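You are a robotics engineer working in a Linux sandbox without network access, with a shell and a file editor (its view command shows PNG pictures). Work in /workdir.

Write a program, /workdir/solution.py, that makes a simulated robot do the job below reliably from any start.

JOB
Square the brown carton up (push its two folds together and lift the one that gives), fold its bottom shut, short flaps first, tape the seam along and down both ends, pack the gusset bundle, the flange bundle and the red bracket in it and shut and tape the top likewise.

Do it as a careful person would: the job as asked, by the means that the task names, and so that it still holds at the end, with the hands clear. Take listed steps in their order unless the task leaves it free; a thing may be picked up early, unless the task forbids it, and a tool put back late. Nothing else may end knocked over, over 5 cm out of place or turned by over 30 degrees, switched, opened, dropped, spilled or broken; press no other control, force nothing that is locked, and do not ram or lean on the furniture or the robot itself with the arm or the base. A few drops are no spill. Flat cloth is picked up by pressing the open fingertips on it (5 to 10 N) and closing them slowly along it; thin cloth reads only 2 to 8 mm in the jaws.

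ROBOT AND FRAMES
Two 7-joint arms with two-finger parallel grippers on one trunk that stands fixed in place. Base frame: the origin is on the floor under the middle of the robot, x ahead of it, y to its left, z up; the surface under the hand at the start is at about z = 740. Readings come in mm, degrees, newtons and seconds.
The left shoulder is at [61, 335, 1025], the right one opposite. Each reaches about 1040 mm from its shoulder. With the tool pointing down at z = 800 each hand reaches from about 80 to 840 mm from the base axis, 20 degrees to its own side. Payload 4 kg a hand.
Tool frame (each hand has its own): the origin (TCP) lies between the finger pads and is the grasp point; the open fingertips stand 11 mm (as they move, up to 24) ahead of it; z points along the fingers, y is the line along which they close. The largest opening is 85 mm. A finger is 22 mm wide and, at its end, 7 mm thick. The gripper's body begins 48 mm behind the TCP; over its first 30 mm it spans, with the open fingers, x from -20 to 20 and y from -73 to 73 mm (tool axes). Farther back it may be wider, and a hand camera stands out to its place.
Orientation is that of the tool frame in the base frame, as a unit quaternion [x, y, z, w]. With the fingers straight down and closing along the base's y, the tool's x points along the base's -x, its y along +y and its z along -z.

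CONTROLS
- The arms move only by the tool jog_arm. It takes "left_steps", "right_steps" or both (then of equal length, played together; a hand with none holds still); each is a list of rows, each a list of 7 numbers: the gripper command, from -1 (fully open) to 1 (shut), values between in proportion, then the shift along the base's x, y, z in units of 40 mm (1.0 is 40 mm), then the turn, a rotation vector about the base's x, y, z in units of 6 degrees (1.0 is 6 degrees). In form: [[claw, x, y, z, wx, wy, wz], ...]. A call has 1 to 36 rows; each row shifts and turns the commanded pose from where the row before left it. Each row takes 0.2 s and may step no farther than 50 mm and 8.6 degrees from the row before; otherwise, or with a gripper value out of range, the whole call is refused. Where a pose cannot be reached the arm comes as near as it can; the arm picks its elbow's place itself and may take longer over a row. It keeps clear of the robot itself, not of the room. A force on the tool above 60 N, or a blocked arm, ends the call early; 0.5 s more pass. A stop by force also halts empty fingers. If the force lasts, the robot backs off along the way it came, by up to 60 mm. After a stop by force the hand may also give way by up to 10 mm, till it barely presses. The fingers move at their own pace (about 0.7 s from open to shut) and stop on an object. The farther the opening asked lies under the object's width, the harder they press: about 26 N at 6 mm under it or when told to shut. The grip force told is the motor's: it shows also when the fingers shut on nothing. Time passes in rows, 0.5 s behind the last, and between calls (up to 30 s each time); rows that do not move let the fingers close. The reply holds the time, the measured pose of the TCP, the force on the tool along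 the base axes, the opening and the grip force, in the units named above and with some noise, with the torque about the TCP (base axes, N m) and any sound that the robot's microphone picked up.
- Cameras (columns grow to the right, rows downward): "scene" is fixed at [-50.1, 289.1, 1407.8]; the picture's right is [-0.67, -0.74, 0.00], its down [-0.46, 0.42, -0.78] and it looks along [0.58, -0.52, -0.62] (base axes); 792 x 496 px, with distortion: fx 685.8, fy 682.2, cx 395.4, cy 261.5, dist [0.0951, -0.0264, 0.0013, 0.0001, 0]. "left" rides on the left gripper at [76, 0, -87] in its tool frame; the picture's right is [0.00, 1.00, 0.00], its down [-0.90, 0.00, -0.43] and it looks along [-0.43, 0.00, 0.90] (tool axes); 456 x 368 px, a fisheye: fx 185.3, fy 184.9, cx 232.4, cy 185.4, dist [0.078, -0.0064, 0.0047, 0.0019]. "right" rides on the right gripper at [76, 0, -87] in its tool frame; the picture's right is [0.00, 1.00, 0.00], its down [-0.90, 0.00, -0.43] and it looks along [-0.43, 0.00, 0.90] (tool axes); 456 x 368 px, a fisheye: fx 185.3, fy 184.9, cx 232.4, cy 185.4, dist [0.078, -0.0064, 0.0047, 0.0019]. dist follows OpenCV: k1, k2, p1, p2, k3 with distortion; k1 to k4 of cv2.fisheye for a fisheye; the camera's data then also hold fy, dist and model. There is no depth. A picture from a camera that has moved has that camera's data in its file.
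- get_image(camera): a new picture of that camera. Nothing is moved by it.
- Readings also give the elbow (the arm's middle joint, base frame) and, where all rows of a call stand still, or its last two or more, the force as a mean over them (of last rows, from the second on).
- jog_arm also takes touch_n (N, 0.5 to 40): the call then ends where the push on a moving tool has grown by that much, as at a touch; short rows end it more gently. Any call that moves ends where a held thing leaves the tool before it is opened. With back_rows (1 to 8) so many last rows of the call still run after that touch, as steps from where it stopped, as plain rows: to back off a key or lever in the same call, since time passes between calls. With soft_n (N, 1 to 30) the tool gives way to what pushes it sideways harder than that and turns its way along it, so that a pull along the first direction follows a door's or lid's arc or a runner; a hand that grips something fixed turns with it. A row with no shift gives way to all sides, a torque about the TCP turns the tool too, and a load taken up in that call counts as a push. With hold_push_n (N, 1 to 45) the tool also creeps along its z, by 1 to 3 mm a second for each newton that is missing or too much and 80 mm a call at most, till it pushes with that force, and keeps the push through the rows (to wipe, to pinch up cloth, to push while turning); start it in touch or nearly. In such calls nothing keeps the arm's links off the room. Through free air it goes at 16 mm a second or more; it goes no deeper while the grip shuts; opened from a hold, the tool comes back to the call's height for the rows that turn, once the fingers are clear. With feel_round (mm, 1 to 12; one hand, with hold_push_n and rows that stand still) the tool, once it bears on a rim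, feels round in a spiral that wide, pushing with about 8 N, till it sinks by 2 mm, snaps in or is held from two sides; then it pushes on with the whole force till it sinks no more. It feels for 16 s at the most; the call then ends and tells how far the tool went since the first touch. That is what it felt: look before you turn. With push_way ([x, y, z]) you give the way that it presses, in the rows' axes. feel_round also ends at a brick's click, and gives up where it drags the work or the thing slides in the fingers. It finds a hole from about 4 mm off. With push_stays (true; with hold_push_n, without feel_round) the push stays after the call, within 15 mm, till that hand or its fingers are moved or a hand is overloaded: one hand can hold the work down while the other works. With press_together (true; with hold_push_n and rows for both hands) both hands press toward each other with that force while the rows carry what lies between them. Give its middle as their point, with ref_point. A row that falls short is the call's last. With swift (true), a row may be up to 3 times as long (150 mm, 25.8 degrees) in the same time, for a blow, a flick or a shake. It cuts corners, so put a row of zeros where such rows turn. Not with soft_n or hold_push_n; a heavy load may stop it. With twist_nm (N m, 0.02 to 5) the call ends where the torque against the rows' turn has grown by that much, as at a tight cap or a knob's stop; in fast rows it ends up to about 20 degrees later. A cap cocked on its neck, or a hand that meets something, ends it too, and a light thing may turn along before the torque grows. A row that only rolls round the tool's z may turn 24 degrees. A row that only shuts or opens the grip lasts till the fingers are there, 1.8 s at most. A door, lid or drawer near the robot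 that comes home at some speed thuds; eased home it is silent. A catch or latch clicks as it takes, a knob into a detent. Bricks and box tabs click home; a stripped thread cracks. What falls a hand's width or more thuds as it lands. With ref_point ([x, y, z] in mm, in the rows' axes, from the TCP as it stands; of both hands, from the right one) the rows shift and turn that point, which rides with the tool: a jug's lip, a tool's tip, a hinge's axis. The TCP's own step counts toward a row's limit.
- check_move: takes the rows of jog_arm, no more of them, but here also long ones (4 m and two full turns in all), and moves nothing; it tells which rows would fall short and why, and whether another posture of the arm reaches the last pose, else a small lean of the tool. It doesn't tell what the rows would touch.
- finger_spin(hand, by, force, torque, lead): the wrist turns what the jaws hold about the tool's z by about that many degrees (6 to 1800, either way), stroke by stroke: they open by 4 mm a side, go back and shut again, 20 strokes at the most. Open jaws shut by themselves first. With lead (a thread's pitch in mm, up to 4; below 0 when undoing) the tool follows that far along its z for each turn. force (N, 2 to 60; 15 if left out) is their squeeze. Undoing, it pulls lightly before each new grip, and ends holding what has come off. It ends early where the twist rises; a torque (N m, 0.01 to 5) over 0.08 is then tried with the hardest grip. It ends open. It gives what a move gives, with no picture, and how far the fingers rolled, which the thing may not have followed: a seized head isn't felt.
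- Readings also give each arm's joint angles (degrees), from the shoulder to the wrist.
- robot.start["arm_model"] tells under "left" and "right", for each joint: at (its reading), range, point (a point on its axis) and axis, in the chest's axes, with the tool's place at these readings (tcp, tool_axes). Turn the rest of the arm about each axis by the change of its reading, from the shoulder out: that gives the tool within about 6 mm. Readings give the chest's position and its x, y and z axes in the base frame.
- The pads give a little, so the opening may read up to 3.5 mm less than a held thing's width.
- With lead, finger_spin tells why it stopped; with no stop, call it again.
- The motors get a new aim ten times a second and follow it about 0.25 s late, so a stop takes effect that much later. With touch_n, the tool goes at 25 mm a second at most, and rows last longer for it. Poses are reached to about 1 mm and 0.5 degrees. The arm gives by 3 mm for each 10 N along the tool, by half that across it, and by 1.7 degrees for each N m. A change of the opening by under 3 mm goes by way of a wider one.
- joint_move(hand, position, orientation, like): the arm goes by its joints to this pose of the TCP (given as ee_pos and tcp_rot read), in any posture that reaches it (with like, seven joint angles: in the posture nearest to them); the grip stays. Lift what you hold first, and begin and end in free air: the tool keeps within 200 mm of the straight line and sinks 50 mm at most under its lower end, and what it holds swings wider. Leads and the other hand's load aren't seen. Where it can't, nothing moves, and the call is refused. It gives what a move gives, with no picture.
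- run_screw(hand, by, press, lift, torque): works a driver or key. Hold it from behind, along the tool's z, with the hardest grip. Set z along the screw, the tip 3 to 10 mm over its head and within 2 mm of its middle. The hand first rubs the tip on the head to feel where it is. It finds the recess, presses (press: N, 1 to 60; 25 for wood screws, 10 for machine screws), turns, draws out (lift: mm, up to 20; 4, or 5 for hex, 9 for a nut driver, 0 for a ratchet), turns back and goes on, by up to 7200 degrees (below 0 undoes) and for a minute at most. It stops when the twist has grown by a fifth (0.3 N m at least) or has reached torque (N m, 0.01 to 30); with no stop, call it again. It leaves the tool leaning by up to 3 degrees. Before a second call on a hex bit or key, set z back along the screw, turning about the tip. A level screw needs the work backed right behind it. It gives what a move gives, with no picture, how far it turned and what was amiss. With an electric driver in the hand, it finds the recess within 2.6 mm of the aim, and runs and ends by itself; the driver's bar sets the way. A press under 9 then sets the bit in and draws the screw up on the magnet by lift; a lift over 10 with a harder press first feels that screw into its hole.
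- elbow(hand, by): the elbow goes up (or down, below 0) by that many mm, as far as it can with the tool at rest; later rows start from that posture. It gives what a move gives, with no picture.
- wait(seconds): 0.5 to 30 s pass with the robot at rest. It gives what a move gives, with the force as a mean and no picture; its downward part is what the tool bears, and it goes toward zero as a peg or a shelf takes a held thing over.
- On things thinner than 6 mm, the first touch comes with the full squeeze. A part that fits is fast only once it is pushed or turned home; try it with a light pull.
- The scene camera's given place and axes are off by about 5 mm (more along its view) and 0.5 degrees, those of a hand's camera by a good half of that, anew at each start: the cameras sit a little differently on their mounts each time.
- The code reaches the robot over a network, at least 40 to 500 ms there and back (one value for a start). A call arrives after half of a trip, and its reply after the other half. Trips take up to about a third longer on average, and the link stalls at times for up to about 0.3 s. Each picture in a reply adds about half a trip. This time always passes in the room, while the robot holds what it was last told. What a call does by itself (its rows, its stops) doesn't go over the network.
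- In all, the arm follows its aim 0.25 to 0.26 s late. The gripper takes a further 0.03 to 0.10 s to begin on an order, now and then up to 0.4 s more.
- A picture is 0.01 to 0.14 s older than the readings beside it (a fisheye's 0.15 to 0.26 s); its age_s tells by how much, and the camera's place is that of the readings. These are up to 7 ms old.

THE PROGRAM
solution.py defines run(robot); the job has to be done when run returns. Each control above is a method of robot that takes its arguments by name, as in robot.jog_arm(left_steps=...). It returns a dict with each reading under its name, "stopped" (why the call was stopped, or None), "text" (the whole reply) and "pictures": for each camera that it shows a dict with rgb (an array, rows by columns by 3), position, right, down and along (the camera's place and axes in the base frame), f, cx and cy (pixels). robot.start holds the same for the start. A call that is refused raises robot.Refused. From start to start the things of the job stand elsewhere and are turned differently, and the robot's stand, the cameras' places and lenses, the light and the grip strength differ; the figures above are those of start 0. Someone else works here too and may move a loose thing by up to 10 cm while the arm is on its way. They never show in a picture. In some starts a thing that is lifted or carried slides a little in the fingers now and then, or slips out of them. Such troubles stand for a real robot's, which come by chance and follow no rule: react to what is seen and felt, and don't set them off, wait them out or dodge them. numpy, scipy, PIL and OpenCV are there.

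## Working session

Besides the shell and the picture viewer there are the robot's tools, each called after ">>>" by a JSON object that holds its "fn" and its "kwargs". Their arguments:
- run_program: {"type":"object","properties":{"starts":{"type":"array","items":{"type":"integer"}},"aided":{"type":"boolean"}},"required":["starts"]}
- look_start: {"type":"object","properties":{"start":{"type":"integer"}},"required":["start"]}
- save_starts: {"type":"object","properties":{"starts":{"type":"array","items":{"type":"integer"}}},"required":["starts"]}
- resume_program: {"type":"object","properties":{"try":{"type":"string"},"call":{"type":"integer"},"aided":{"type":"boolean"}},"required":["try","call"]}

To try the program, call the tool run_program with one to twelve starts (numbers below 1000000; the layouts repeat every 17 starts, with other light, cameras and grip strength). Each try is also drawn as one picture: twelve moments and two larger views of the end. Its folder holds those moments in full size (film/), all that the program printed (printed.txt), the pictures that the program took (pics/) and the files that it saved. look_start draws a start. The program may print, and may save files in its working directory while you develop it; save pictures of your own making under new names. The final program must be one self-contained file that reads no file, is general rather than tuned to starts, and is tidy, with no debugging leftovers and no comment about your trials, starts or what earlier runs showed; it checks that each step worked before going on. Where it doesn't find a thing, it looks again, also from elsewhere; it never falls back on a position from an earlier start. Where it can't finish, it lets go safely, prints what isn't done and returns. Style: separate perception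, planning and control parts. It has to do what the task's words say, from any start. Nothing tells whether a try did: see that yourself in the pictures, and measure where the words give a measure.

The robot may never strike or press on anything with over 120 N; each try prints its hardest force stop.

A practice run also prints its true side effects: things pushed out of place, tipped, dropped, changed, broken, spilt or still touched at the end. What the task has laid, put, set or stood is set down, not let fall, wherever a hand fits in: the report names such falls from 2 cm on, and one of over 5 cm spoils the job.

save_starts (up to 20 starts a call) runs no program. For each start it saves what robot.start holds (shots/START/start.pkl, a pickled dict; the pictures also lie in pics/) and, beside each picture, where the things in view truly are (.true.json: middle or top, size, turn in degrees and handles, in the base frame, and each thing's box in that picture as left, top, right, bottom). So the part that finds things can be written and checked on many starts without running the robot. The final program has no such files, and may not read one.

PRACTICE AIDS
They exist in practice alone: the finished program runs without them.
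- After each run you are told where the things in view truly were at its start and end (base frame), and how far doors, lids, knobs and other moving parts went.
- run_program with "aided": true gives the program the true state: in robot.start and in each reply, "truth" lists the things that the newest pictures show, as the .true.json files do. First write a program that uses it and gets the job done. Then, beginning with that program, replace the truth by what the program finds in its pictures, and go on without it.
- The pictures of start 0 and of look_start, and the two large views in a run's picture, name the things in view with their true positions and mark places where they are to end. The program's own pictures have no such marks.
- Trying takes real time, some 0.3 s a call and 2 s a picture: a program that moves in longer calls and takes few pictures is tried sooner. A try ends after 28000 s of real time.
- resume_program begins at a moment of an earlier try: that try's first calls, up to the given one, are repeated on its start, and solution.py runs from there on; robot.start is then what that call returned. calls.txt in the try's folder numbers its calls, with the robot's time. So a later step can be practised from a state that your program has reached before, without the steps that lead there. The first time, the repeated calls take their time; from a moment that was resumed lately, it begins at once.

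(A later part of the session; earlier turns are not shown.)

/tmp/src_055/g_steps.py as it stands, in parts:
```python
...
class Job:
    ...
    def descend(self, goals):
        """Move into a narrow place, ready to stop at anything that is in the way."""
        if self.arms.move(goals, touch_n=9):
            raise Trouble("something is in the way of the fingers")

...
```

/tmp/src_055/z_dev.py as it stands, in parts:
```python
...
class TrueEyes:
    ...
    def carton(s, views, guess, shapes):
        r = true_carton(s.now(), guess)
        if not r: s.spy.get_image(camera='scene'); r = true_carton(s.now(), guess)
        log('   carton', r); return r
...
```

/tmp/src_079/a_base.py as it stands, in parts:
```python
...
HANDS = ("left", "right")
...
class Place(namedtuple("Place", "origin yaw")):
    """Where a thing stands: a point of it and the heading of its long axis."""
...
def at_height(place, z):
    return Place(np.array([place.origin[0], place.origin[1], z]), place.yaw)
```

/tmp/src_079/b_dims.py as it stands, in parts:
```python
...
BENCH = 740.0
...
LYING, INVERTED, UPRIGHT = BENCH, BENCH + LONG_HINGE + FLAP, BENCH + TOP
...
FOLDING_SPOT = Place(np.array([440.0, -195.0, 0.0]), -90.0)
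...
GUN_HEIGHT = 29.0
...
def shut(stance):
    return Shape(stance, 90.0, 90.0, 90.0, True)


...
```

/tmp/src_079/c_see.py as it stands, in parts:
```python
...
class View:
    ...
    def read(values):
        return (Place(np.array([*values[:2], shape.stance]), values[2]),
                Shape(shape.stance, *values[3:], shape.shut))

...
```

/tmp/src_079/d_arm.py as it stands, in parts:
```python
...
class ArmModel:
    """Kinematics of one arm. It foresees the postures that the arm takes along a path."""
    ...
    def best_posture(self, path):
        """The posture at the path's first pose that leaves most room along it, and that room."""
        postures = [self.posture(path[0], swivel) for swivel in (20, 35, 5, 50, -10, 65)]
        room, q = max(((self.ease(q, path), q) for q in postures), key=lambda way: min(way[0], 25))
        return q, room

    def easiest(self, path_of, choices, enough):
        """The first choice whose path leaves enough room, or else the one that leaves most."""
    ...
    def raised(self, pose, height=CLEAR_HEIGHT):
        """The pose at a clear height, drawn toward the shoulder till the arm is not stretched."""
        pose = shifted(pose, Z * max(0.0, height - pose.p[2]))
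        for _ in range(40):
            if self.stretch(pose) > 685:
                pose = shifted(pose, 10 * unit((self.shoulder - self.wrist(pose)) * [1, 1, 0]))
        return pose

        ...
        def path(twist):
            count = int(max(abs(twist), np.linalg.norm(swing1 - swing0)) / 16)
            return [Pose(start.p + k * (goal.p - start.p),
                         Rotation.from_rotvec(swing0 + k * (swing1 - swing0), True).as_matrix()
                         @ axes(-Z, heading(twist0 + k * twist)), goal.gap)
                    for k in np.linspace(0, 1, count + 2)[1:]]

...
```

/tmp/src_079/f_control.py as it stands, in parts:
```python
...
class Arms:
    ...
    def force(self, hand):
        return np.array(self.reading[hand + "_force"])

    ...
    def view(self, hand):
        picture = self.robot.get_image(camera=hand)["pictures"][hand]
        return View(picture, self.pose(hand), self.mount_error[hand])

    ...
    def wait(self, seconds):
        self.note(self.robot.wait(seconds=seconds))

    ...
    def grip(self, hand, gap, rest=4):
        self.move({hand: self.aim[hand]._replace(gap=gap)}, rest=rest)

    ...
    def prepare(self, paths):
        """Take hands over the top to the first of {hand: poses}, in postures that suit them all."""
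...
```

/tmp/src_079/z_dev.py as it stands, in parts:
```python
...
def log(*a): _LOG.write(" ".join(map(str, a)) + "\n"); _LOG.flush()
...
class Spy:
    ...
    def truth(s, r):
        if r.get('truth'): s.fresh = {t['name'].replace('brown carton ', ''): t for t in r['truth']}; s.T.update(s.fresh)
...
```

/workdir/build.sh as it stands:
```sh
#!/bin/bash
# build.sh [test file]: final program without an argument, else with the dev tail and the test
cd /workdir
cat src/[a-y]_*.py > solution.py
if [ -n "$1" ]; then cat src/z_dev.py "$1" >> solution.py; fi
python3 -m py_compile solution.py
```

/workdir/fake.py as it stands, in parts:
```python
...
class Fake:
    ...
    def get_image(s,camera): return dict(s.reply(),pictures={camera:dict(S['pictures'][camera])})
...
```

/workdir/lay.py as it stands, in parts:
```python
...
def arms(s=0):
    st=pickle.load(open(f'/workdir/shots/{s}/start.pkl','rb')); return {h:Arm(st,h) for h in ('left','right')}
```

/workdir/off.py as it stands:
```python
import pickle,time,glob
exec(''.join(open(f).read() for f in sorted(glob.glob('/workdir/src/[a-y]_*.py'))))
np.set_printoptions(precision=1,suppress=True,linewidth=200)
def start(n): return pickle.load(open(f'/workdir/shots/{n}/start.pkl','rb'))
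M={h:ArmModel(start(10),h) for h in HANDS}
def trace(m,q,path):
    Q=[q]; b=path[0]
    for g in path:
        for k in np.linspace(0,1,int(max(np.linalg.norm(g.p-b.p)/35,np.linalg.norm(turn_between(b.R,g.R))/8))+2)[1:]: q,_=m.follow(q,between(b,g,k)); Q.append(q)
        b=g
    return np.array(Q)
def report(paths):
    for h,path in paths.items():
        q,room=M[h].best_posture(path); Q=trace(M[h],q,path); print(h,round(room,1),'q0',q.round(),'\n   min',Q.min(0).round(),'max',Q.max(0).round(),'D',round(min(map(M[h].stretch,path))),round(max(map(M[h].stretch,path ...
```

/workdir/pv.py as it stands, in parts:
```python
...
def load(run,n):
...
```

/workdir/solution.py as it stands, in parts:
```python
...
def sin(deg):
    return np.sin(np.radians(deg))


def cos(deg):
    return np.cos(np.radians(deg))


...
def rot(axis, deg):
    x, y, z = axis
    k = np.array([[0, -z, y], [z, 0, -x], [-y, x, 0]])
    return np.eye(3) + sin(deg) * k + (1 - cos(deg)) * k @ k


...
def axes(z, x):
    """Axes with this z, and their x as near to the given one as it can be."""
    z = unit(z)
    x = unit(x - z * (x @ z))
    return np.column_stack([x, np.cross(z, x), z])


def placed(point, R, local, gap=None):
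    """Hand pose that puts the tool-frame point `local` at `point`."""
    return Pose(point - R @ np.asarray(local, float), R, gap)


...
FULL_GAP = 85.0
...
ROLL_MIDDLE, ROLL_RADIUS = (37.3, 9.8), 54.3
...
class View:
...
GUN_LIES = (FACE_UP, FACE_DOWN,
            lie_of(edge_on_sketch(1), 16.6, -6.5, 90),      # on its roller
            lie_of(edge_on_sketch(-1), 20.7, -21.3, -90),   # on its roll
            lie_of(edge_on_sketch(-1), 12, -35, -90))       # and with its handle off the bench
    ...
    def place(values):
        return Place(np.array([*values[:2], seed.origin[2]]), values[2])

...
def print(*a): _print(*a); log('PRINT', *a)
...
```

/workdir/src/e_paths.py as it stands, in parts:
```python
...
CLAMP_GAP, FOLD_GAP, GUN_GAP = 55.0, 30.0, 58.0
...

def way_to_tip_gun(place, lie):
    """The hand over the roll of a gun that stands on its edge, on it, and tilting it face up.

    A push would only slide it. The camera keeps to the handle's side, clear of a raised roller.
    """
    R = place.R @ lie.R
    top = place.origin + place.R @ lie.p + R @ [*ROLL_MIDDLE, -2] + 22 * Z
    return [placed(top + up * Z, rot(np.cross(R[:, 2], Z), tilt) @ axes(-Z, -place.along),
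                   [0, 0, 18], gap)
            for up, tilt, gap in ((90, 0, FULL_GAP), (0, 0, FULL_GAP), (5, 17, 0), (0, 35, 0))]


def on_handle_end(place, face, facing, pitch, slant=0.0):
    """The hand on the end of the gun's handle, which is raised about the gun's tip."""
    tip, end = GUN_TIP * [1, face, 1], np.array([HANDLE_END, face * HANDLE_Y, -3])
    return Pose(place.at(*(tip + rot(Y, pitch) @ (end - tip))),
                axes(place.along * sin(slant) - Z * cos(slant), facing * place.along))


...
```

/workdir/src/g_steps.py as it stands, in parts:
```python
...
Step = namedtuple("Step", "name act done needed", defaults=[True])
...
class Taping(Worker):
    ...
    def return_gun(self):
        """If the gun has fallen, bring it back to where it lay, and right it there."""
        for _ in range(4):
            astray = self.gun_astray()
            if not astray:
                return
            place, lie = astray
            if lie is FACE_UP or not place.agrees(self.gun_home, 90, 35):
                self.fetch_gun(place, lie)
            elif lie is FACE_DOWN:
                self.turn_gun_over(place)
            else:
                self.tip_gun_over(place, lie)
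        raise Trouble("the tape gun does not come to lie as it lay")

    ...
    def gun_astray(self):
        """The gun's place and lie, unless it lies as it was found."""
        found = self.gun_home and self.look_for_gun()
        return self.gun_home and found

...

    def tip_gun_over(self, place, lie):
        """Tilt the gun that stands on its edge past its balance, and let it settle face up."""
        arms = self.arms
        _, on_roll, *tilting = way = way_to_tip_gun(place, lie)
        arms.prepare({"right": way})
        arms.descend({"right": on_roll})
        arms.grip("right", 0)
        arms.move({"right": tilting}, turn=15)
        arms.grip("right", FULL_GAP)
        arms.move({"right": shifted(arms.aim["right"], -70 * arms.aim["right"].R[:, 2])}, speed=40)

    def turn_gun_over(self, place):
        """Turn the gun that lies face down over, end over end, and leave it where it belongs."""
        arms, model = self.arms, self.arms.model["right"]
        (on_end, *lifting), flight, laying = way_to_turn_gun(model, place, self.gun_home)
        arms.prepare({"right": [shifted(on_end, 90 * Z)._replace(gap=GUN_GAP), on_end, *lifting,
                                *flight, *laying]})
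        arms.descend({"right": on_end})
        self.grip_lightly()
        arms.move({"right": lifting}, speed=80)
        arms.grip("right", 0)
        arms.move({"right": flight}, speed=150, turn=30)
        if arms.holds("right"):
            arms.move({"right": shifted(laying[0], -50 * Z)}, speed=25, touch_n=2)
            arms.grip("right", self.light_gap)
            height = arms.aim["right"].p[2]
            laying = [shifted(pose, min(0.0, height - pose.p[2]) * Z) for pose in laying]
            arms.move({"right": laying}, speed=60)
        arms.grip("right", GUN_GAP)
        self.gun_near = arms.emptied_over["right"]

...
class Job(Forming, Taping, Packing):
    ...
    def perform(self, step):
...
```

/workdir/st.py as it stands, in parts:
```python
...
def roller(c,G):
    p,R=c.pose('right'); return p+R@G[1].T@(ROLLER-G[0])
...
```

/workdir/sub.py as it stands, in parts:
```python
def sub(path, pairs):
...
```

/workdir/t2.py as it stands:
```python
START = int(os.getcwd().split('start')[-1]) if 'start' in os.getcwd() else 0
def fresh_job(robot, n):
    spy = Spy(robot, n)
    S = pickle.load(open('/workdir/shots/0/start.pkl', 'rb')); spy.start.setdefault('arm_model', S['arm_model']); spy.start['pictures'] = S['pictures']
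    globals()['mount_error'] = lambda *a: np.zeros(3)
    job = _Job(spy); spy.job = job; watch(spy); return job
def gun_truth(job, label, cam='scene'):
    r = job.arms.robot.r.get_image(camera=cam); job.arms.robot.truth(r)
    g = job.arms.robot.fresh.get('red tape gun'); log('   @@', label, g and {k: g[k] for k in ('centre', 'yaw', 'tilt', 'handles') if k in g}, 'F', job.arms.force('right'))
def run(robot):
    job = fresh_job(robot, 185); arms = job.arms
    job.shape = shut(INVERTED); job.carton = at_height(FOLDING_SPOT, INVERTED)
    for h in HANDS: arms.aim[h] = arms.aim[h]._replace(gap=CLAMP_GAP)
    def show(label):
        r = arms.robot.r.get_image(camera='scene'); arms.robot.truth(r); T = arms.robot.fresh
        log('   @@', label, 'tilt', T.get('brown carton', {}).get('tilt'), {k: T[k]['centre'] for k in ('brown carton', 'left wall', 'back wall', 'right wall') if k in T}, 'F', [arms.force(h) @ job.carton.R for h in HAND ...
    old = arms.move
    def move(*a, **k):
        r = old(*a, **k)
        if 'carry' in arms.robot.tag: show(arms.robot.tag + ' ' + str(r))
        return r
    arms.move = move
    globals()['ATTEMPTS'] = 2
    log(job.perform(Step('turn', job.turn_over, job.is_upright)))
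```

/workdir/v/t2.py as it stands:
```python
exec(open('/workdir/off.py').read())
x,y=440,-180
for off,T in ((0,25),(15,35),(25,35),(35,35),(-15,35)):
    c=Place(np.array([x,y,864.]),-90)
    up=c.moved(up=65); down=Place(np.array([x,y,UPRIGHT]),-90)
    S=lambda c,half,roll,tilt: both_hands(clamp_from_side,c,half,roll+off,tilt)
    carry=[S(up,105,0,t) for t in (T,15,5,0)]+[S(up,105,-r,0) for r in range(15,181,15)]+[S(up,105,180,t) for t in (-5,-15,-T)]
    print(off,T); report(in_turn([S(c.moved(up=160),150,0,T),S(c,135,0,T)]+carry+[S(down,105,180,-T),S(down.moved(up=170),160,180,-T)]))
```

```bash
cd /workdir; grep -H -B1 -A1 "carry<\(turn_over\|stand_up\).*!! .*\(left the\|limit\|reach\|blocked\)" runs/0[67]*/log.txt | sed 's/q\[[^]]*\]//g' | cut -c1-260 | tail -50; grep -l "Not yet done: turn it" runs/*/printed.txt; grep -l "Not yet done: stand it" runs/*/printed.txt
```

```text
runs/060_start56/log.txt-[235] carry<turn_over 656s | l [444 -61 925] F[0.6 14.5 0.4] g56/5  | r [440 -327 929] F[-1.6 -13.9 2.3] g56/4  
runs/060_start56/log.txt:[236] carry<turn_over 660s | l [447 -59 931] F[0.3 2.3 0.6] g55/1  | r [442 -329 933] F[-0.2 -1.5 -1.4] g55/0  !! stopped in row 15 (left hand): the held thing left the tool; the commanded pose is now the measured one
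runs/060_start56/log.txt-[237] let_go<carry 662s | l [446 -35 930] F[-1. -0.3 -0.1] g55/0  | r [441 -354 933] F[0.2 0.4 -0.1] g55/0  
--
runs/061_start80/log.txt-   @@ inject carry 2 9 of 36
runs/061_start80/log.txt:[183] carry<turn_over 528s | l [439 -57 931] F[-0.4 0.9 0.3] g55/0  | r [441 -334 931] F[-0.4 -0.3 0.6] g55/0  !! stopped in row 12 (left hand): the held thing left the tool; the commanded pose is now the measured one
runs/061_start80/log.txt-[184] let_go<carry 530s | l [440 -32 930] F[0.4 0. -0.6] g55/0  | r [442 -360 932] F[0. -0.1 0.8] g55/0  
--
runs/061_start82/log.txt-   @@ inject carry 3 14 of 27
runs/061_start82/log.txt:[183] carry<turn_over 562s | l [442 -55 935] F[0.2 0.5 -0.2] g55/0  | r [442 -334 936] F[-0.7 0.4 0.2] g55/0  !! heard: thud / stopped in row 17 (left hand): the held thing left the tool; the commanded pose is now the measured one
runs/061_start82/log.txt-[184] let_go<carry 565s | l [442 -31 934] F[0.5 -0.4 0.5] g55/0  | r [442 -360 934] F[-0.5 0.1 -1.1] g55/0  
--
runs/072_start123/log.txt-   @@ stage 2 shear [118.3] tilt 1 z [881.0, 881.0] F [10.8, 11.3]
runs/072_start123/log.txt:[29] carry<stand_up 94s | l [441 -102 896] F[0.9 1.8 -1.3] g55/0  | r [468 -356 903] F[0.2 -1.5 -0.2] g55/1  !! stopped in row 4 (left hand): the held thing left the tool; the commanded pose is now the measured one
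runs/072_start123/log.txt-   @@ stage 3 shear [114.4] tilt 14 z [885.0, 836.0] F [2.4, 1.5]
runs/061_start80/printed.txt
runs/079_start200/printed.txt
runs/079_start209/printed.txt
runs/061_start75/printed.txt
runs/061_start79/printed.txt
runs/063_start103/printed.txt
runs/063_start109/printed.txt
runs/064_start123/printed.txt
runs/065_start133/printed.txt
runs/079_start205/printed.txt
```

```bash
cd /workdir; python3 - <<'E'
s=open('/workdir/t2.py').read()
s=s[:s.index('def run(robot):')]+'''def run(robot):
    log(robot.start['text'][:1500])
    job = fresh_job(robot, 177); arms = job.arms
    job.shape = shut(INVERTED); job.carton = at_height(FOLDING_SPOT, INVERTED)
    for h in HANDS: arms.aim[h] = arms.aim[h]._replace(gap=CLAMP_GAP)
    def show(label):
        r = arms.robot.r.get_image(camera='scene'); arms.robot.truth(r); T = arms.robot.fresh
        log('   @@', label, 'tilt', T.get('brown carton', {}).get('tilt'), {k: T[k]['centre'] for k in ('brown carton', 'left wall', 'back wall', 'right wall') if k in T}, 'F', [arms.force(h) @ job.carton.R for h in HANDS])
    show('start'); arms.view('left'); arms.view('right'); arms.wait(1); show('later')
'''
open('/workdir/t2.py','w').write(s)
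E
./build.sh t2.py; sed -n 160,185p runs/079_start200/calls.txt | tr '\n' ';'
```

```text
160 469.6 s jog_arm;161 469.9 s get_image;162 470.3 s get_image;163 473.9 s jog_arm;164 479.2 s jog_arm;165 481.3 s jog_arm;166 486.3 s jog_arm;167 488.4 s jog_arm;168 490.3 s jog_arm;169 491.2 s jog_arm;170 495.5 s joint_move;171 499.6 s joint_move;172 500.6 s jog_arm;173 502.3 s jog_arm;174 502.5 s get_image;175 502.8 s get_image;176 506.3 s jog_arm;177 512.2 s jog_arm;178 515.1 s jog_arm;179 518.6 s jog_arm;180 520.7 s jog_arm;181 522.6 s jog_arm;182 529.2 s joint_move;183 533.4 s joint_move;184 535.4 s jog_arm;185 535.6 s get_image;
```

>>> {"fn": "resume_program", "kwargs": {"try": "079_start209", "call": 177, "aided": true}}

```text
start 209: the program ran to its end; ended at 497 s after 5 calls; force stops 0; side effects: pc carton right is still touched; pc carton left is still touched; picture: runs/083_start209/film.png
truly, at the start (base frame, mm): brown carton middle [491.0, -170.0, 742.0], turned -108.0 degrees; gusset bundle middle [555.0, 228.0, 754.0], turned 137.0 degrees; brown carton inside top [451.0, -157.0, 818.0], turned -108.0 degrees; flange bundle middle [491.0, 158.0, 757.0], turned 137.0 degrees; red bracket middle [427.0, 88.0, 763.0], turned 137.0 degrees; brown carton back wall middle [443.0, -312.0, 751.0], turned to 178.0 degrees (shut 90.0, open 0.0); green goods tray middle [491.0, 158.0, 745.0], turned 137.0 degrees; brown carton back top flap middle [525.0, -339.0, 751.0], turned to 0.0 degrees (shut 90.0, open 0.0); brown carton left wall middle [502.0, -137.0, 748.0], turned to 2.0 degrees (shut 90.0, open 0.0); brown carton front top flap middle [573.0, -197.0, 742.0], turned to 0.0 degrees (shut 90.0, open 0.0); brown carton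 left top flap middle [580.0, -163.0, 748.0], turned to 0.0 degrees (shut 90.0, open 0.0); brown carton right wall middle [432.0, -346.0, 744.0], turned to 2.0 degrees (shut 90.0, open 0.0); brown carton back bottom flap middle [361.0, -285.0, 751.0], turned to 0.0 degrees (shut 90.0, open 0.0); brown carton front bottom flap middle [409.0, -142.0, 742.0], turned to 0.0 degrees (shut 90.0, open 0.0); brown carton left bottom flap middle [424.0, -110.0, 748.0], turned to 0.0 degrees (shut 90.0, open 0.0); brown carton right top flap middle [510.0, -371.0, 744.0], turned to -0.0 degrees (shut 90.0, open 0.0)
truly, at the end (base frame, mm): brown carton middle [359.0, -195.0, 901.0], turned -89.0 degrees; gusset bundle middle [555.0, 228.0, 754.0], turned 137.0 degrees; brown carton left wall middle [432.0, -84.0, 883.0], turned to 88.5 degrees (shut 90.0, open 0.0); brown carton right wall middle [436.0, -307.0, 883.0], turned to 88.5 degrees (shut 90.0, open 0.0); brown carton right bottom flap middle [445.0, -269.0, 922.0], turned to 95.9 degrees (shut 90.0, open 0.0); brown carton left top flap middle [413.0, -84.0, 803.0], turned to -0.0 degrees (shut 90.0, open 0.0); brown carton right top flap middle [417.0, -307.0, 802.0], turned to 1.2 degrees (shut 90.0, open 0.0); brown carton back bottom flap middle [483.0, -197.0, 921.0], turned to 90.5 degrees (shut 90.0, open 0.0); brown carton front bottom flap middle [407.0, -194.0, 938.0], turned to 90.4 degrees (shut 90.0, open 0.0); brown carton back wall middle [509.0, -196.0, 865.0], turned to 91.5 degrees (shut 90.0, open 0.0); brown carton back top flap middle [488.0, -196.0, 781.0], turned to 0.8 degrees (shut 90.0, open 0.0); brown carton front top flap middle [340.0, -195.0, 817.0], turned to 0.4 degrees (shut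 90.0, open 0.0); red tape gun middle [451.0, -505.0, 769.0], turned -15.0 degrees; green goods tray middle [491.0, 158.0, 745.0], turned 137.0 degrees; carton leaflet middle [787.0, -269.0, 873.0], turned -82.0 degrees
truly, parts that move: brown carton back wall turns from 90 (shut) to 0 (open) degrees: 178 at the start, 45 to 178 on the way, 91.5 at the end; brown carton back top flap turns from 90 (shut) to 0 (open) degrees: 0 at the start, 0 to 2.5 on the way, 0.8 at the end; brown carton left wall turns from 90 (shut) to 0 (open) degrees: 2 at the start, 2 to 135 on the way, 88.5 at the end; brown carton front top flap turns from 90 (shut) to 0 (open) degrees: 0 at the start, -1.1 to 1.5 on the way, 0.4 at the end; brown carton left top flap turns from 90 (shut) to 0 (open) degrees: 0 at the start, 0 to 0 on the way, -0 at the end; brown carton right wall turns from 90 (shut) to 0 (open) degrees: 2 at the start, 2 to 135 on the way, 88.5 at the end; brown carton back bottom flap turns from 90 (shut) to 0 (open) degrees: 0 at the start, 0 to 90.6 on the way, 90.5 at the end; brown carton front bottom flap turns from 90 (shut) to 0 (open) degrees: 0 at the start, 0 to 90.5 on the way, 90.4 at the end
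```

```bash
cd /workdir; cat runs/083_start209/log.txt | cut -c1-330
```

```text
t: 494.2
left_ee_pos: [444.1, -58.5, 907.1]
left_tcp_rot: [0.562, 0.674, -0.43, 0.213]
left_force: [-0.4, 2.8, 1.8]
left_torque: [0.13, -0.09, -0.02]
left_opening: 55.1
left_gripper_force: 0.4
left_joint angles: [14.3, 43.2, -3.9, 102.3, -70.6, 59.6, -64.8]
left_elbow: [338.7, 263.6, 1332.8]
right_ee_pos: [445.0, -331.0, 908.1]
right_tcp_rot: [-0.562, 0.678, 0.425, 0.212]
right_force: [-1.3, -2.2, 1.7]
right_torque: [-0.22, -0.07, -0.06]
right_opening: 54.5
right_gripper_force: 0.2
right_joint angles: [-34.5, 46.9, -7.7, 92.3, -34.2, 84.9, -56.4]
right_elbow: [310.2, -505.2, 1314.1]
left joints allow a turn about the tool's z of: [350.0, -110.0]
right joints allow a turn about the tool's z of: [140.0, -330.0]
chest position: [-0.5, 0.4, 1024.7]
chest axes: [[1.0, 0.0, 0.0005], [0.0, 1.0, -0.0003], [-0.0005, 0.0003, 1.0]]
stopped in row 4 (left hand): the held thing left the tool; the commanded pose is now the measured one
   @@ start tilt 95 {'brown carton': [362.0, -195.0, 893.0], 'left wall': [437.0, -83.0, 886.0], 'back wall': [515.0, -196.0, 879.0], 'right wall': [441.0, -307.0, 886.0]} F [array([-2.8, -0.4,  1.8]), array([ 2.2, -1.3,  1.7])]
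[180] wait 496s | l [444 -59 907] F[-0.2 1.6 -0.1] g55/0 q[14 43 -4 102 -71 59 -65] | r [446 -332 908] F[0.2 -1.3 -0.7] g54/0 q[-34 47 -8 92 -34 85 -56] 
   @@ later tilt 103 {'brown carton': [359.0, -195.0, 901.0], 'left wall': [432.0, -84.0, 883.0], 'back wall': [509.0, -196.0, 865.0], 'right wall': [436.0, -307.0, 883.0]} F [array([-1.6, -0.2, -0.1]), array([ 1.3,  0.2, -0.7])]
```

```bash
cd /workdir; for r in 064_start115 065_start126 064_start119; do grep -m1 "find_gun" runs/$r/log.txt | cut -c1-150; grep "find_gun" runs/$r/log.txt | sed -n 3,5p | cut -c1-150;  done; grep -B6 -m1 "@91 find_gun" runs/064_start115/log.txt | cut -c1-220; sed -n 88,93p runs/064_start115/calls.txt
```

```text
   @73 find_gun [[0.99]] ('[ 484 -627  769] 20.5', 'lie', [0])  ERR [2 0 0] -0.5 tilt 0
   @91 find_gun [[0.7, 0.54], [0.91, 0.86]] ('[615 -68 769] 237.7', 'lie', [3])  ERR [ -3   3 -20] -1.3 tilt 90
   @94 find_gun [[0.68, 0.57], [0.95, 0.88]] ('[612 -73 769] 240.4', 'lie', [4])  ERR [  3   3 -20] 1.4 tilt 90
   @97 find_gun_again [[0.96, 0.88]] ('[614 -66 769] 238.9', 'lie', [3])  ERR [ -4   1 -20] -0.1 tilt 90
   @76 find_gun [[1.0]] ('[ 572 -507  769] 21.8', 'lie', [0])  ERR [ 2 -1  0] -0.2 tilt 0
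   @94 find_gun [[0.63], [0.88, 0.84]] ('[611 -27 769] 227.3', 'lie', [3])  ERR [ -4   4 -23] -1.7 tilt 90
   @97 find_gun [[0.63], [0.9, 0.88]] ('[627  -3 769] 228.4', 'lie', [2])  ERR [-33   1 -23] -0.6 tilt 90
   @101 find_gun_again [[0.87, 0.83]] ('[608 -23 769] 231.1', 'lie', [3])  ERR [ -5  -1 -23] 2.1 tilt 90
   @74 find_gun [[0.99, 0.8]] ('[ 534 -674  769] 17.8', 'lie', [0])  ERR [-1  0  0] -0.2 tilt 0
   @92 find_gun [[0.67], [0.64, 0.63]] None  TRUE [697 -28 789] -163.0 tilt 90
   @94 find_gun [[0.69], [0.93, 0.86]] ('[696 -31 769] 196.1', 'lie', [3])  ERR [  2   3 -20] -0.9 tilt 90
   @97 find_gun [[0.62], [0.9, 0.87]] ('[697 -31 769] 195.4', 'lie', [3])  ERR [  1   3 -20] -1.6 tilt 90
[85] 310s | r [559 -110 1051] F[-0.2 -0.2 -0.3] g38/0 q[-6 52 -33 45 -15 103 -70] !! heard: thud
[86] 312s | r [560 -110 1050] F[-0.2 0.4 0.2] g0/16 q[-6 52 -33 45 -14 103 -70] 
[87] withdraw 315s | r [574 -97 1125] F[0. 0.2 0.6] g0/16 q[-2 58 -51 21 -2 118 -83] !! right hand out of reach, approached as far as the arm can: row 8 (row 8: joint 6 at its end (1 is at the shoulder); short by 4.0 m
[88] put_gun_down 317s | r [574 -97 1125] F[0.8 0.3 -0.8] g45/0 q[-2 57 -50 22 -2 117 -83] 
[89] search<look_for_gun joint_move 322s | r [518 -129 1075] F[0. 0. -1.] g45/0 q[5 30 -34 66 16 88 -12] 
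[90] search<look_for_gun 324s | l [400 145 1075] F[-0.2 -0.3 -0.3] g55/0 q[24 11 -5 89 1 80 -30] | r [518 -129 1075] F[-0.5 0.2 -0.4] g85/0 q[5 30 -34 66 16 88 -12] 
   @91 find_gun [[0.7, 0.54], [0.91, 0.86]] ('[615 -68 769] 237.7', 'lie', [3])  ERR [ -3   3 -20] -1.3 tilt 90
88 317.1 s jog_arm
89 321.9 s joint_move
90 324.0 s jog_arm
91 324.5 s get_image
92 327.0 s get_image
93 329.1 s jog_arm
```

```bash
cd /workdir; python3 - <<'E'
s=open('/workdir/t2.py').read()
s=s[:s.index('def run(robot):')]+'''RES = {205: (198, (452, -542), -12), 115: (91, (484, -627), 20.5), 126: (94, (572, -507), 21.8)}
def run(robot):
    n, xy, yaw = RES[START]
    job = fresh_job(robot, n); arms = job.arms
    gun_truth(job, 'start', 'right')
    job.gun_home = Place(np.array([*xy, BENCH + GUN_HEIGHT]), yaw); job.gun_near = np.array([560., -110, BENCH])
    old = arms.move
    def move(*a, **k):
        r = old(*a, **k)
        if 'tip_gun_over' in arms.robot.tag: gun_truth(job, 'tip', 'right')
        return r
    arms.move = move
    globals()['ATTEMPTS'] = 2
    log(job.perform(Step('put back', job.return_gun, job.gun_is_back))); gun_truth(job, 'end', 'right')
'''
open('/workdir/t2.py','w').write(s)
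E
./build.sh t2.py
```

```text
(no output)
```

>>> {"fn": "resume_program", "kwargs": {"try": "064_start115", "call": 91, "aided": true}}

```text
start 115: the program ran to its end; ended at 525 s after 86 calls; force stops 0; side effects: none; picture: runs/084_start115/film.png
truly, at the start (base frame, mm): brown carton middle [414.0, -178.0, 742.0], turned -90.0 degrees; gusset bundle middle [397.0, 185.0, 754.0], turned -137.0 degrees; brown carton inside top [372.0, -178.0, 818.0], turned -90.0 degrees; flange bundle middle [461.0, 115.0, 757.0], turned -137.0 degrees; red bracket middle [526.0, 45.0, 763.0], turned -137.0 degrees; green goods tray middle [461.0, 115.0, 745.0], turned -137.0 degrees; brown carton back top flap middle [501.0, -328.0, 751.0], turned to 0.0 degrees (shut 90.0, open 0.0); brown carton back wall middle [415.0, -328.0, 751.0], turned to 178.0 degrees (shut 90.0, open 0.0); brown carton front top flap middle [500.0, -178.0, 742.0], turned to 0.0 degrees (shut 90.0, open 0.0); brown carton back bottom flap middle [328.0, -328.0, 751.0], turned to 0.0 degrees (shut 90.0, open 0.0); brown carton left top flap middle [496.0, -143.0, 748.0], turned to 0.0 degrees (shut 90.0, open 0.0); brown carton left wall middle [414.0, -143.0, 748.0], turned to 2.0 degrees (shut 90.0, open 0.0); brown carton front bottom flap middle [328.0, -178.0, 742.0], turned to 0.0 degrees (shut 90.0, open 0.0); brown carton left bottom flap middle [331.0, -143.0, 748.0], turned to 0.0 degrees (shut 90.0, open 0.0); carton leaflet middle [782.0, -171.0, 873.0], turned -95.0 degrees; red tape gun middle [482.0, -627.0, 769.0], turned 21.0 degrees
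truly, at the end (base frame, mm): brown carton middle [300.0, -228.0, 864.0], turned -154.0 degrees; gusset bundle middle [397.0, 185.0, 754.0], turned -137.0 degrees; brown carton inside top [333.0, -297.0, 906.0], turned -154.0 degrees; flange bundle middle [461.0, 115.0, 757.0], turned -137.0 degrees; red bracket middle [526.0, 45.0, 763.0], turned -137.0 degrees; red tape gun middle [483.0, -628.0, 769.0], turned 20.0 degrees; green goods tray middle [461.0, 115.0, 745.0], turned -137.0 degrees; brown carton back bottom flap middle [347.0, -342.0, 935.0], turned to 52.8 degrees (shut 90.0, open 0.0); brown carton back wall middle [360.0, -369.0, 864.0], turned to 92.6 degrees (shut 90.0, open 0.0); black plug middle [543.0, -845.0, 749.0], turned -90.0 degrees; black hose middle [408.0, -895.0, 744.0]; brown carton right bottom flap middle [264.0, -332.0, 904.0], turned to 96.7 degrees (shut 90.0, open 0.0); brown carton right wall middle [229.0, -347.0, 864.0], turned to 87.4 degrees (shut 90.0, open 0.0); brown carton back top flap middle [360.0, -369.0, 778.0], turned to -0.3 degrees (shut 90.0, open 0.0); brown carton front bottom flap middle [313.0, -255.0, 935.0], turned to 53.3 degrees (shut 90.0, open 0.0); black plug middle [543.0, -945.0, 749.0], turned -90.0 degrees
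truly, parts that move: brown carton back top flap turns from 90 (shut) to 0 (open) degrees: 0 at the start, -0.3 to 1.6 on the way, -0.3 at the end; brown carton back wall turns from 90 (shut) to 0 (open) degrees: 178 at the start, 45 to 178 on the way, 92.6 at the end; brown carton front top flap turns from 90 (shut) to 0 (open) degrees: 0 at the start, -0.2 to 2.7 on the way, 1.2 at the end; brown carton back bottom flap turns from 90 (shut) to 0 (open) degrees: 0 at the start, 0 to 90.6 on the way, 52.8 at the end; brown carton left top flap turns from 90 (shut) to 0 (open) degrees: 0 at the start, 0 to 1.4 on the way, 1.4 at the end; brown carton left wall turns from 90 (shut) to 0 (open) degrees: 2 at the start, 2 to 135 on the way, 87.4 at the end; brown carton front bottom flap turns from 90 (shut) to 0 (open) degrees: 0 at the start, 0 to 90.6 on the way, 53.3 at the end; brown carton left bottom flap turns from 90 (shut) to 0 (open) degrees: 0 at the start, 0 to 159.8 on the way, 97.1 at the end
Trying to put back: the tape gun does not come to lie as it lay.
```

```bash
cd /workdir; cat runs/084_start115/log.txt | sed 's/q\[[^]]*\]//g' | cut -c1-200
```

```text
   @@ start {'centre': [611.0, -69.0, 789.0], 'yaw': -121.0, 'tilt': 90, 'handles': [[659.0, 11.0, 772.0]]} F [ 0.1 -0.2  0.5]
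[92] search<look_for_gun joint_move 329s | l [400 211 1074] F[0.8 0.2 -0.1] g56/0  
[93] search<look_for_gun 331s | l [400 211 1074] F[-0.2 -0.1 0.7] g85/0  | r [519 -128 1076] F[0. -1.1 1. ] g85/0  
   @94 find_gun [[0.69, 0.54], [0.91, 0.88]] ('[616 -67 769] 237.5', 'lie', [3])  ERR [ -4   3 -20] -1.5 tilt 90
[95] take_gun<fetch_gun 335s | l [399 335 1075] F[-0.3 -1.1 -0.1] g85/0  
[96] take_gun<fetch_gun 340s | r [569 -54 1075] F[0.1 -0.3 0.4] g58/0  
[97] take_gun<fetch_gun 343s | r [657 -7 894] F[-0.9 0.3 0.3] g58/0  
   @98 find_gun_again [[0.93, 0.87]] ('[618 -62 769] 238.8', 'lie', [3])  ERR [-10   3 -20] -0.2 tilt 90
[99] take_gun<fetch_gun 346s | r [657 -1 844] F[0.2 -0.1 0.4] g58/0  
[100] take_gun<fetch_gun 350s | r [658 -1 783] F[0.9 0.3 -0.8] g58/0  
[101] grip_lightly<take_gun 352s | r [657 0 783] F[-0.6 1.1 0.7] g34/20  
[102] take_gun<fetch_gun 357s | r [610 -80 925] F[0.3 -0.1 -4.2] g34/20  
[103] take_gun<fetch_gun 359s | r [610 -80 925] F[-0.2 0.3 -4.2] g34/20  
   @104 hold [[0.42, 0.37]] None TRUE 54.1 [-100.3   -0.6   -1.5]
[105] put_gun_down<fetch_gun 362s | r [546 -109 1134] F[0.3 0.3 -5.4] g34/20  
[106] put_gun_down<fetch_gun 369s | r [483 -647 1134] F[-0.2 0.7 -3.1] g34/20  
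[107] put_gun_down<fetch_gun 372s | r [484 -648 901] F[0.8 0.8 -4. ] g34/19  
   @108 hold [[0.34, 0.34]] None TRUE 54.6 [-100.4    0.    -1.8]
[109] put_gun_down<fetch_gun 375s | r [484 -648 881] F[-0.3 -0.3 -4. ] g34/20  
[110] put_gun_down<fetch_gun 377s | r [483 -649 868] F[-0.4 -0.5 2. ] g34/19  
[111] put_gun_down<fetch_gun 380s | r [483 -648 868] F[0.3 1.2 -1.8] g34/20  
[112] put_gun_down<fetch_gun 384s | r [446 -662 784] F[-1.9 -0.2 7.4] g34/19  
[113] put_gun_down<fetch_gun 387s | r [446 -662 784] F[-0.3 -0.4 -0.2] g58/0  
[114] put_gun_down<fetch_gun 390s | r [410 -675 882] F[-0.4 -0.3 0.4] g58/0  
   @115 find_gun_again [[0.9, 0.87]] ('[ 505 -637  769] 21.0', 'lie', [3])  ERR [-27   2 -20] 1.0 tilt 90
[116] search<look_for_gun 393s | r [409 -674 1075] F[-0.2 0.2 -0.8] g58/0  
[117] search<look_for_gun 396s | l [401 144 1076] F[0. -0.4 0.2] g85/0  | r [466 -613 1076] F[0.5 0. 0.5] g85/0  
   @118 find_gun [[0.48], [0.96, 0.91]] ('[ 537 -625  769] 19.6', 'lie', [3])  ERR [  7   2 -20] -0.4 tilt 90
[119] tip_gun_over<return_gun 403s | r [564 -612 1075] F[0.6 0. 0.1] g85/0  
   @@ tip {'centre': [531.0, -630.0, 789.0], 'yaw': 20.0, 'tilt': 90, 'handles': [[443.0, -662.0, 772.0]]} F [0.6 0.  0.1]
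[120] tip_gun_over<return_gun 406s | r [574 -616 925] F[0. 0.4 0. ] g85/0  
   @@ tip {'centre': [531.0, -630.0, 789.0], 'yaw': 20.0, 'tilt': 90, 'handles': [[443.0, -662.0, 772.0]]} F [0.  0.4 0. ]
[121] tip_gun_over<return_gun 411s | r [572 -617 834] F[-0.2 -0.5 -0.2] g85/0  
   @@ tip {'centre': [531.0, -630.0, 789.0], 'yaw': 20.0, 'tilt': 90, 'handles': [[443.0, -662.0, 772.0]]} F [-0.2 -0.5 -0.2]
[122] tip_gun_over<return_gun 414s | r [572 -617 834] F[0. -0.1 0. ] g54/19  
   @@ tip {'centre': [531.0, -630.0, 789.0], 'yaw': 20.0, 'tilt': 90, 'handles': [[443.0, -663.0, 772.0]]} F [ 0.  -0.1  0. ]
[123] tip_gun_over<return_gun 419s | r [577 -626 832] F[-0.2 0.2 -3.7] g54/20  
   @@ tip {'centre': [528.0, -617.0, 795.0], 'yaw': 8.0, 'tilt': 57, 'handles': [[437.0, -640.0, 780.0]]} F [-0.2  0.2 -3.7]
[124] tip_gun_over<return_gun 422s | r [576 -626 832] F[0.9 -1. 0.3] g85/1  
   @@ tip {'centre': [530.0, -624.0, 792.0], 'yaw': 6.0, 'tilt': 51, 'handles': [[438.0, -645.0, 776.0]]} F [ 0.9 -1.   0.3]
[125] tip_gun_over<return_gun 424s | r [575 -626 834] F[0.3 -0.2 -0.3] g85/0  !! right hand out of reach, approached as far as the arm can: row 1 (row 1: joint 6 at its end (1 is at the shoulder); sho
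   @@ tip {'centre': [529.0, -624.0, 792.0], 'yaw': 6.0, 'tilt': 51, 'handles': [[438.0, -645.0, 777.0]]} F [ 0.3 -0.2 -0.3]
[126] search<look_for_gun 427s | r [481 -552 1076] F[0.4 -0.9 0. ] g85/0  
[127] search<look_for_gun joint_move 434s | r [498 -602 1075] F[-0.2 -0.4 -0.5] g85/0  
[128] search<look_for_gun 436s | l [401 144 1076] F[0.1 0.5 0.7] g85/0  | r [498 -602 1075] F[-0.9 -0.4 -0.4] g85/0  
   @129 find_gun [[0.53], [0.95, 0.93]] ('[ 522 -580  769] 20.7', 'lie', [3])  ERR [  7   4 -20] -0.3 tilt 90
[130] tip_gun_over<return_gun 442s | r [559 -568 1075] F[-0.3 -0.7 0. ] g85/0  
   @@ tip {'centre': [517.0, -586.0, 789.0], 'yaw': 21.0, 'tilt': 90, 'handles': [[430.0, -620.0, 772.0]]} F [-0.3 -0.7  0. ]
[131] tip_gun_over<return_gun 445s | r [559 -568 924] F[-0.8 0.2 -0.2] g85/0  
   @@ tip {'centre': [517.0, -586.0, 789.0], 'yaw': 21.0, 'tilt': 90, 'handles': [[430.0, -620.0, 772.0]]} F [-0.8  0.2 -0.2]
[132] tip_gun_over<return_gun 451s | r [559 -567 834] F[-0.1 -0.2 0.5] g85/0  
   @@ tip {'centre': [517.0, -586.0, 789.0], 'yaw': 21.0, 'tilt': 90, 'handles': [[430.0, -620.0, 772.0]]} F [-0.1 -0.2  0.5]
[133] tip_gun_over<return_gun 454s | r [559 -567 834] F[-0.4 -1.8 2.8] g55/19  
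   @@ tip {'centre': [516.0, -583.0, 789.0], 'yaw': 22.0, 'tilt': 90, 'handles': [[429.0, -619.0, 772.0]]} F [-0.4 -1.8  2.8]
[134] tip_gun_over<return_gun 458s | r [562 -578 830] F[0.2 0. -3.9] g54/19  
   @@ tip {'centre': [509.0, -570.0, 793.0], 'yaw': 10.0, 'tilt': 56, 'handles': [[419.0, -596.0, 777.0]]} F [ 0.2  0.  -3.9]
[135] tip_gun_over<return_gun 461s | r [562 -578 831] F[0.1 0.2 0. ] g85/0  
   @@ tip {'centre': [513.0, -577.0, 791.0], 'yaw': 7.0, 'tilt': 49, 'handles': [[422.0, -600.0, 776.0]]} F [0.1 0.2 0. ]
[136] tip_gun_over<return_gun 464s | r [572 -604 870] F[0.8 -0.7 -0.5] g85/0  !! right hand out of reach, approached as far as the arm can: row 7 (row 7: joint 6 at its end (1 is at the shoulder); sho
   @@ tip {'centre': [534.0, -652.0, 769.0], 'yaw': 6.0, 'tilt': 0, 'handles': [[442.0, -679.0, 769.0]]} F [ 0.8 -0.7 -0.5]
[137] search<look_for_gun 467s | r [482 -535 1075] F[0.2 0. 0.2] g85/0  
[138] search<look_for_gun joint_move 475s | r [482 -559 1075] F[-0.4 -0.7 0.8] g85/0  
[139] search<look_for_gun 476s | l [401 144 1076] F[0.5 0.4 0.4] g85/0  | r [482 -559 1075] F[-0.2 0.3 0. ] g85/0  
   @140 find_gun [[0.99]] ('[ 539 -651  769] 5.7', 'lie', [0])  ERR [5 0 0] -0.3 tilt 0
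[141] take_gun<fetch_gun 479s | l [401 144 1076] F[-0.6 0.2 0. ] g85/0  
[142] take_gun<fetch_gun 481s | r [455 -675 1074] F[1.5 0.8 -0.2] g58/0  
[143] take_gun<fetch_gun 484s | r [457 -674 878] F[0.7 -1.2 -0.2] g58/0  
   @144 find_gun_again [[0.99, 0.65]] ('[ 537 -649  769] 6.2', 'lie', [0])  ERR [4 3 0] 0.2 tilt 0
[145] take_gun<fetch_gun 487s | r [472 -674 830] F[0.8 0.1 -0.2] g58/0  
[146] take_gun<fetch_gun 491s | r [490 -670 772] F[-0.5 -0.5 -0.2] g58/0  
[147] grip_lightly<take_gun 493s | r [490 -671 773] F[0.5 -1.8 1.2] g22/4  
[148] grip_lightly<take_gun 495s | r [491 -671 773] F[0.6 0.7 2.9] g22/8  
[149] take_gun<fetch_gun 498s | r [532 -668 866] F[0.5 0.3 -3.8] g22/8  
[150] take_gun<fetch_gun 500s | r [532 -668 867] F[-0.5 1.2 -3.3] g22/20  
   @151 hold [[0.95, 0.76]] (45.9, array([-49.7, -17.5,  -9.9])) TRUE 44.7 [-51.9 -17.6   0.1]
[152] fetch_gun<return_gun 505s | r [471 -651 866] F[-0.1 0.4 -3.9] g22/20  
   @153 hold [[0.97, 0.75]] (45.6, array([-49.7, -17.5,  -9.2])) TRUE 44.4 [-51.7 -17.4  -0. ]
[154] put_gun_down<fetch_gun 508s | r [470 -650 861] F[-0.1 0.7 -4. ] g22/20  
[155] put_gun_down<fetch_gun 510s | r [469 -651 844] F[-0.7 -0.1 -0.5] g22/19  
[156] put_gun_down<fetch_gun 512s | r [470 -651 844] F[-0.5 -0.1 -2.6] g22/8  
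[157] put_gun_down<fetch_gun 515s | r [445 -661 771] F[1.1 1.1 7.8] g22/7  
[158] put_gun_down<fetch_gun 518s | r [445 -661 771] F[0.1 0.5 -0.2] g58/0  
[159] put_gun_down<fetch_gun 521s | r [408 -675 867] F[0.9 0.2 -0.4] g58/0  
   @160 find_gun_again [[0.99, 0.63]] ('[ 486 -625  769] 20.3', 'lie', [0])  ERR [4 2 0] 0.3 tilt 0
PRINT Trying to put back: the tape gun does not come to lie as it lay.
[161] 524s | r [405 -674 1074] F[0.6 0.6 -0.3] g58/0  
True
   @@ end {'centre': [483.0, -628.0, 769.0], 'yaw': 20.0, 'tilt': 0, 'handles': [[402.0, -677.0, 769.0]]} F [ 0.6  0.6 -0.3]
```

```bash
cd /workdir; grep -n "def \|\"\"\"" src/d_arm.py | head -50; ./build.sh; cat > /tmp/reach.py <<'E'
import sys, pickle; sys.path.insert(0,'/workdir')
from solution import *
S=pickle.load(open('/workdir/shots/0/start.pkl','rb')); m=ArmModel(S,'right')
def way(place, lie, slant, facing=-1):
    R = place.R @ lie.R
    top = place.origin + place.R @ lie.p + R @ [*ROLL_MIDDLE, -2] + 22 * Z
    hand = axes(place.along*sin(slant)-Z*cos(slant), facing*place.along)
    w=[placed(top + up * Z, rot(np.cross(R[:, 2], Z), tilt) @ hand, [0, 0, 18+back], gap)
            for up, tilt, back, gap in ((0, 0, 90, FULL_GAP), (0, 0,0, FULL_GAP), (5, 17,0, 0), (0, 35,0, 0), (0,35,70,FULL_GAP))]
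    return w
for li in (2,3):
  for slant in (0,12,24):
    out=[]
    for xy,yaw in (((452,-542),-12),((531,-630),20),((600,-510),22),((570,-700),18),((420,-500),-20),((600,-680),0),((430,-700),-25)):
        w=way(Place(np.array([*xy,769.]),yaw),GUN_LIES[li],slant)
        out.append(round(m.best_posture([m.raised(w[0]),*w])[1]))
    print(li,slant,out)
E
time python3 /tmp/reach.py
```

```text
5:    """Kinematics of one arm. It foresees the postures that the arm takes along a path."""
7:    def __init__(self, start, hand):
22:    def forward(self, q):
23:        """Tool pose, and a point on and the axis of each joint."""
33:    def wrist(self, pose):
36:    def stretch(self, pose):
39:    def elbow_circle(self, wrist):
40:        """Unit vectors from the shoulder: to the wrist, square to that upward, and outward."""
45:    def posture(self, pose, swivel):
46:        """Joint angles for a pose, with the elbow swung outward by `swivel`."""
57:        def euler(R, sign):
65:    def follow(self, q, pose):
66:        """The least joint motion that reaches a nearby pose; also the joints' points."""
76:    def ease(self, q, path):
77:        """The least room, in degrees, to joint limits and to awkward elbows along a path."""
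97:    def best_posture(self, path):
98:        """The posture at the path's first pose that leaves most room along it, and that room."""
103:    def easiest(self, path_of, choices, enough):
104:        """The first choice whose path leaves enough room, or else the one that leaves most."""
112:    def raised(self, pose, height=CLEAR_HEIGHT):
113:        """The pose at a clear height, drawn toward the shoulder till the arm is not stretched."""
120:    def flight(self, q, start, goal):
121:        """Free-air path. The hand twists the long way round where the short way has no room."""
122:        def split(R):
128:        def path(twist):
2 0 [9, 7, 4, 7, 15, 3, 2]
2 12 [11, 11, 5, 12, 15, 5, 6]
2 24 [13, 23, 15, 22, 18, 9, 8]
3 0 [9, -30, -34, -29, 4, -33, 9]
3 12 [12, -34, 8, -88, 7, -31, 13]
3 24 [6, 21, 23, -17, 9, 16, 15]
real	0m3.921s
user	0m3.971s
sys	0m0.040s
```

```bash
cd /workdir; sed -i 's/for slant in (0,12,24)/for slant in (18,24,30,36)/' /tmp/reach.py; python3 /tmp/reach.py; sed -n 97,111p src/d_arm.py
```

```text
2 18 [12, 15, 9, 16, 16, 5, 7]
2 24 [13, 23, 15, 22, 18, 9, 8]
2 30 [14, 20, 23, 26, 11, 15, 10]
2 36 [3, 17, 18, 31, -1, 23, 11]
3 18 [9, 10, 21, -35, 8, -3, 15]
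3 24 [6, 21, 23, -17, 9, 16, 15]
3 30 [8, 27, 23, -36, 11, 22, 12]
3 36 [8, 30, 26, 8, -1, 23, 9]
    def best_posture(self, path):
        """The posture at the path's first pose that leaves most room along it, and that room."""
        postures = [self.posture(path[0], swivel) for swivel in (20, 35, 5, 50, -10, 65)]
        room, q = max(((self.ease(q, path), q) for q in postures), key=lambda way: min(way[0], 25))
        return q, room

    def easiest(self, path_of, choices, enough):
        """The first choice whose path leaves enough room, or else the one that leaves most."""
        rooms = []
        for choice in choices:
            rooms.append(self.best_posture(path_of(choice))[1])
            if rooms[-1] >= enough:
                break
        return choices[np.argmax(rooms)]
```

```bash
cd /workdir; python3 - <<'E'
from sub import sub
sub('src/e_paths.py', [(('def way_to_tip_gun(place, lie):', 'def on_handle_end('), '''def tipping_gun(place, lie, slant):
    """The hand behind the roll of a gun that stands on its edge, on it, tilting it, and off it.

    A push would only slide it. The camera keeps to the handle's side, clear of a raised roller.
    """
    R = place.R @ lie.R
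    top = place.origin + place.R @ lie.p + R @ [*ROLL_MIDDLE, -2] + 22 * Z
    hand = axes(place.along * sin(slant) - Z * cos(slant), -place.along)
    return [placed(top + up * Z, rot(np.cross(R[:, 2], Z), tilt) @ hand, [0, 0, 18 + back], gap)
            for up, tilt, back, gap in ((0, 0, 90, FULL_GAP), (0, 0, 0, FULL_GAP), (5, 17, 0, 0),
                                        (0, 35, 0, 0), (0, 35, 70, FULL_GAP))]


''')])
sub('src/g_steps.py', [(('    def tip_gun_over(self, place, lie):', '    def turn_gun_over('), '''    def tip_gun_over(self, place, lie):
        """Tilt the gun that stands on its edge past its balance, and let it settle face up."""
        arms, tipping = self.arms, partial(tipping_gun, place, lie)
        way = tipping(arms.model["right"].easiest(tipping, (24, 30, 36, 18), 10))
        _, on_roll, *tilting, off_roll = way
        arms.prepare({"right": way})
        arms.descend({"right": on_roll})
        arms.grip("right", 0)
        arms.move({"right": tilting}, turn=15)
        arms.grip("right", FULL_GAP)
        arms.move({"right": off_roll}, speed=40)

'''),
('''        for _ in range(4):
            astray = self.gun_astray()''','''        for _ in range(5):
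            astray = self.gun_astray()''')])
E
./build.sh t2.py
```

```text
(no output)
```

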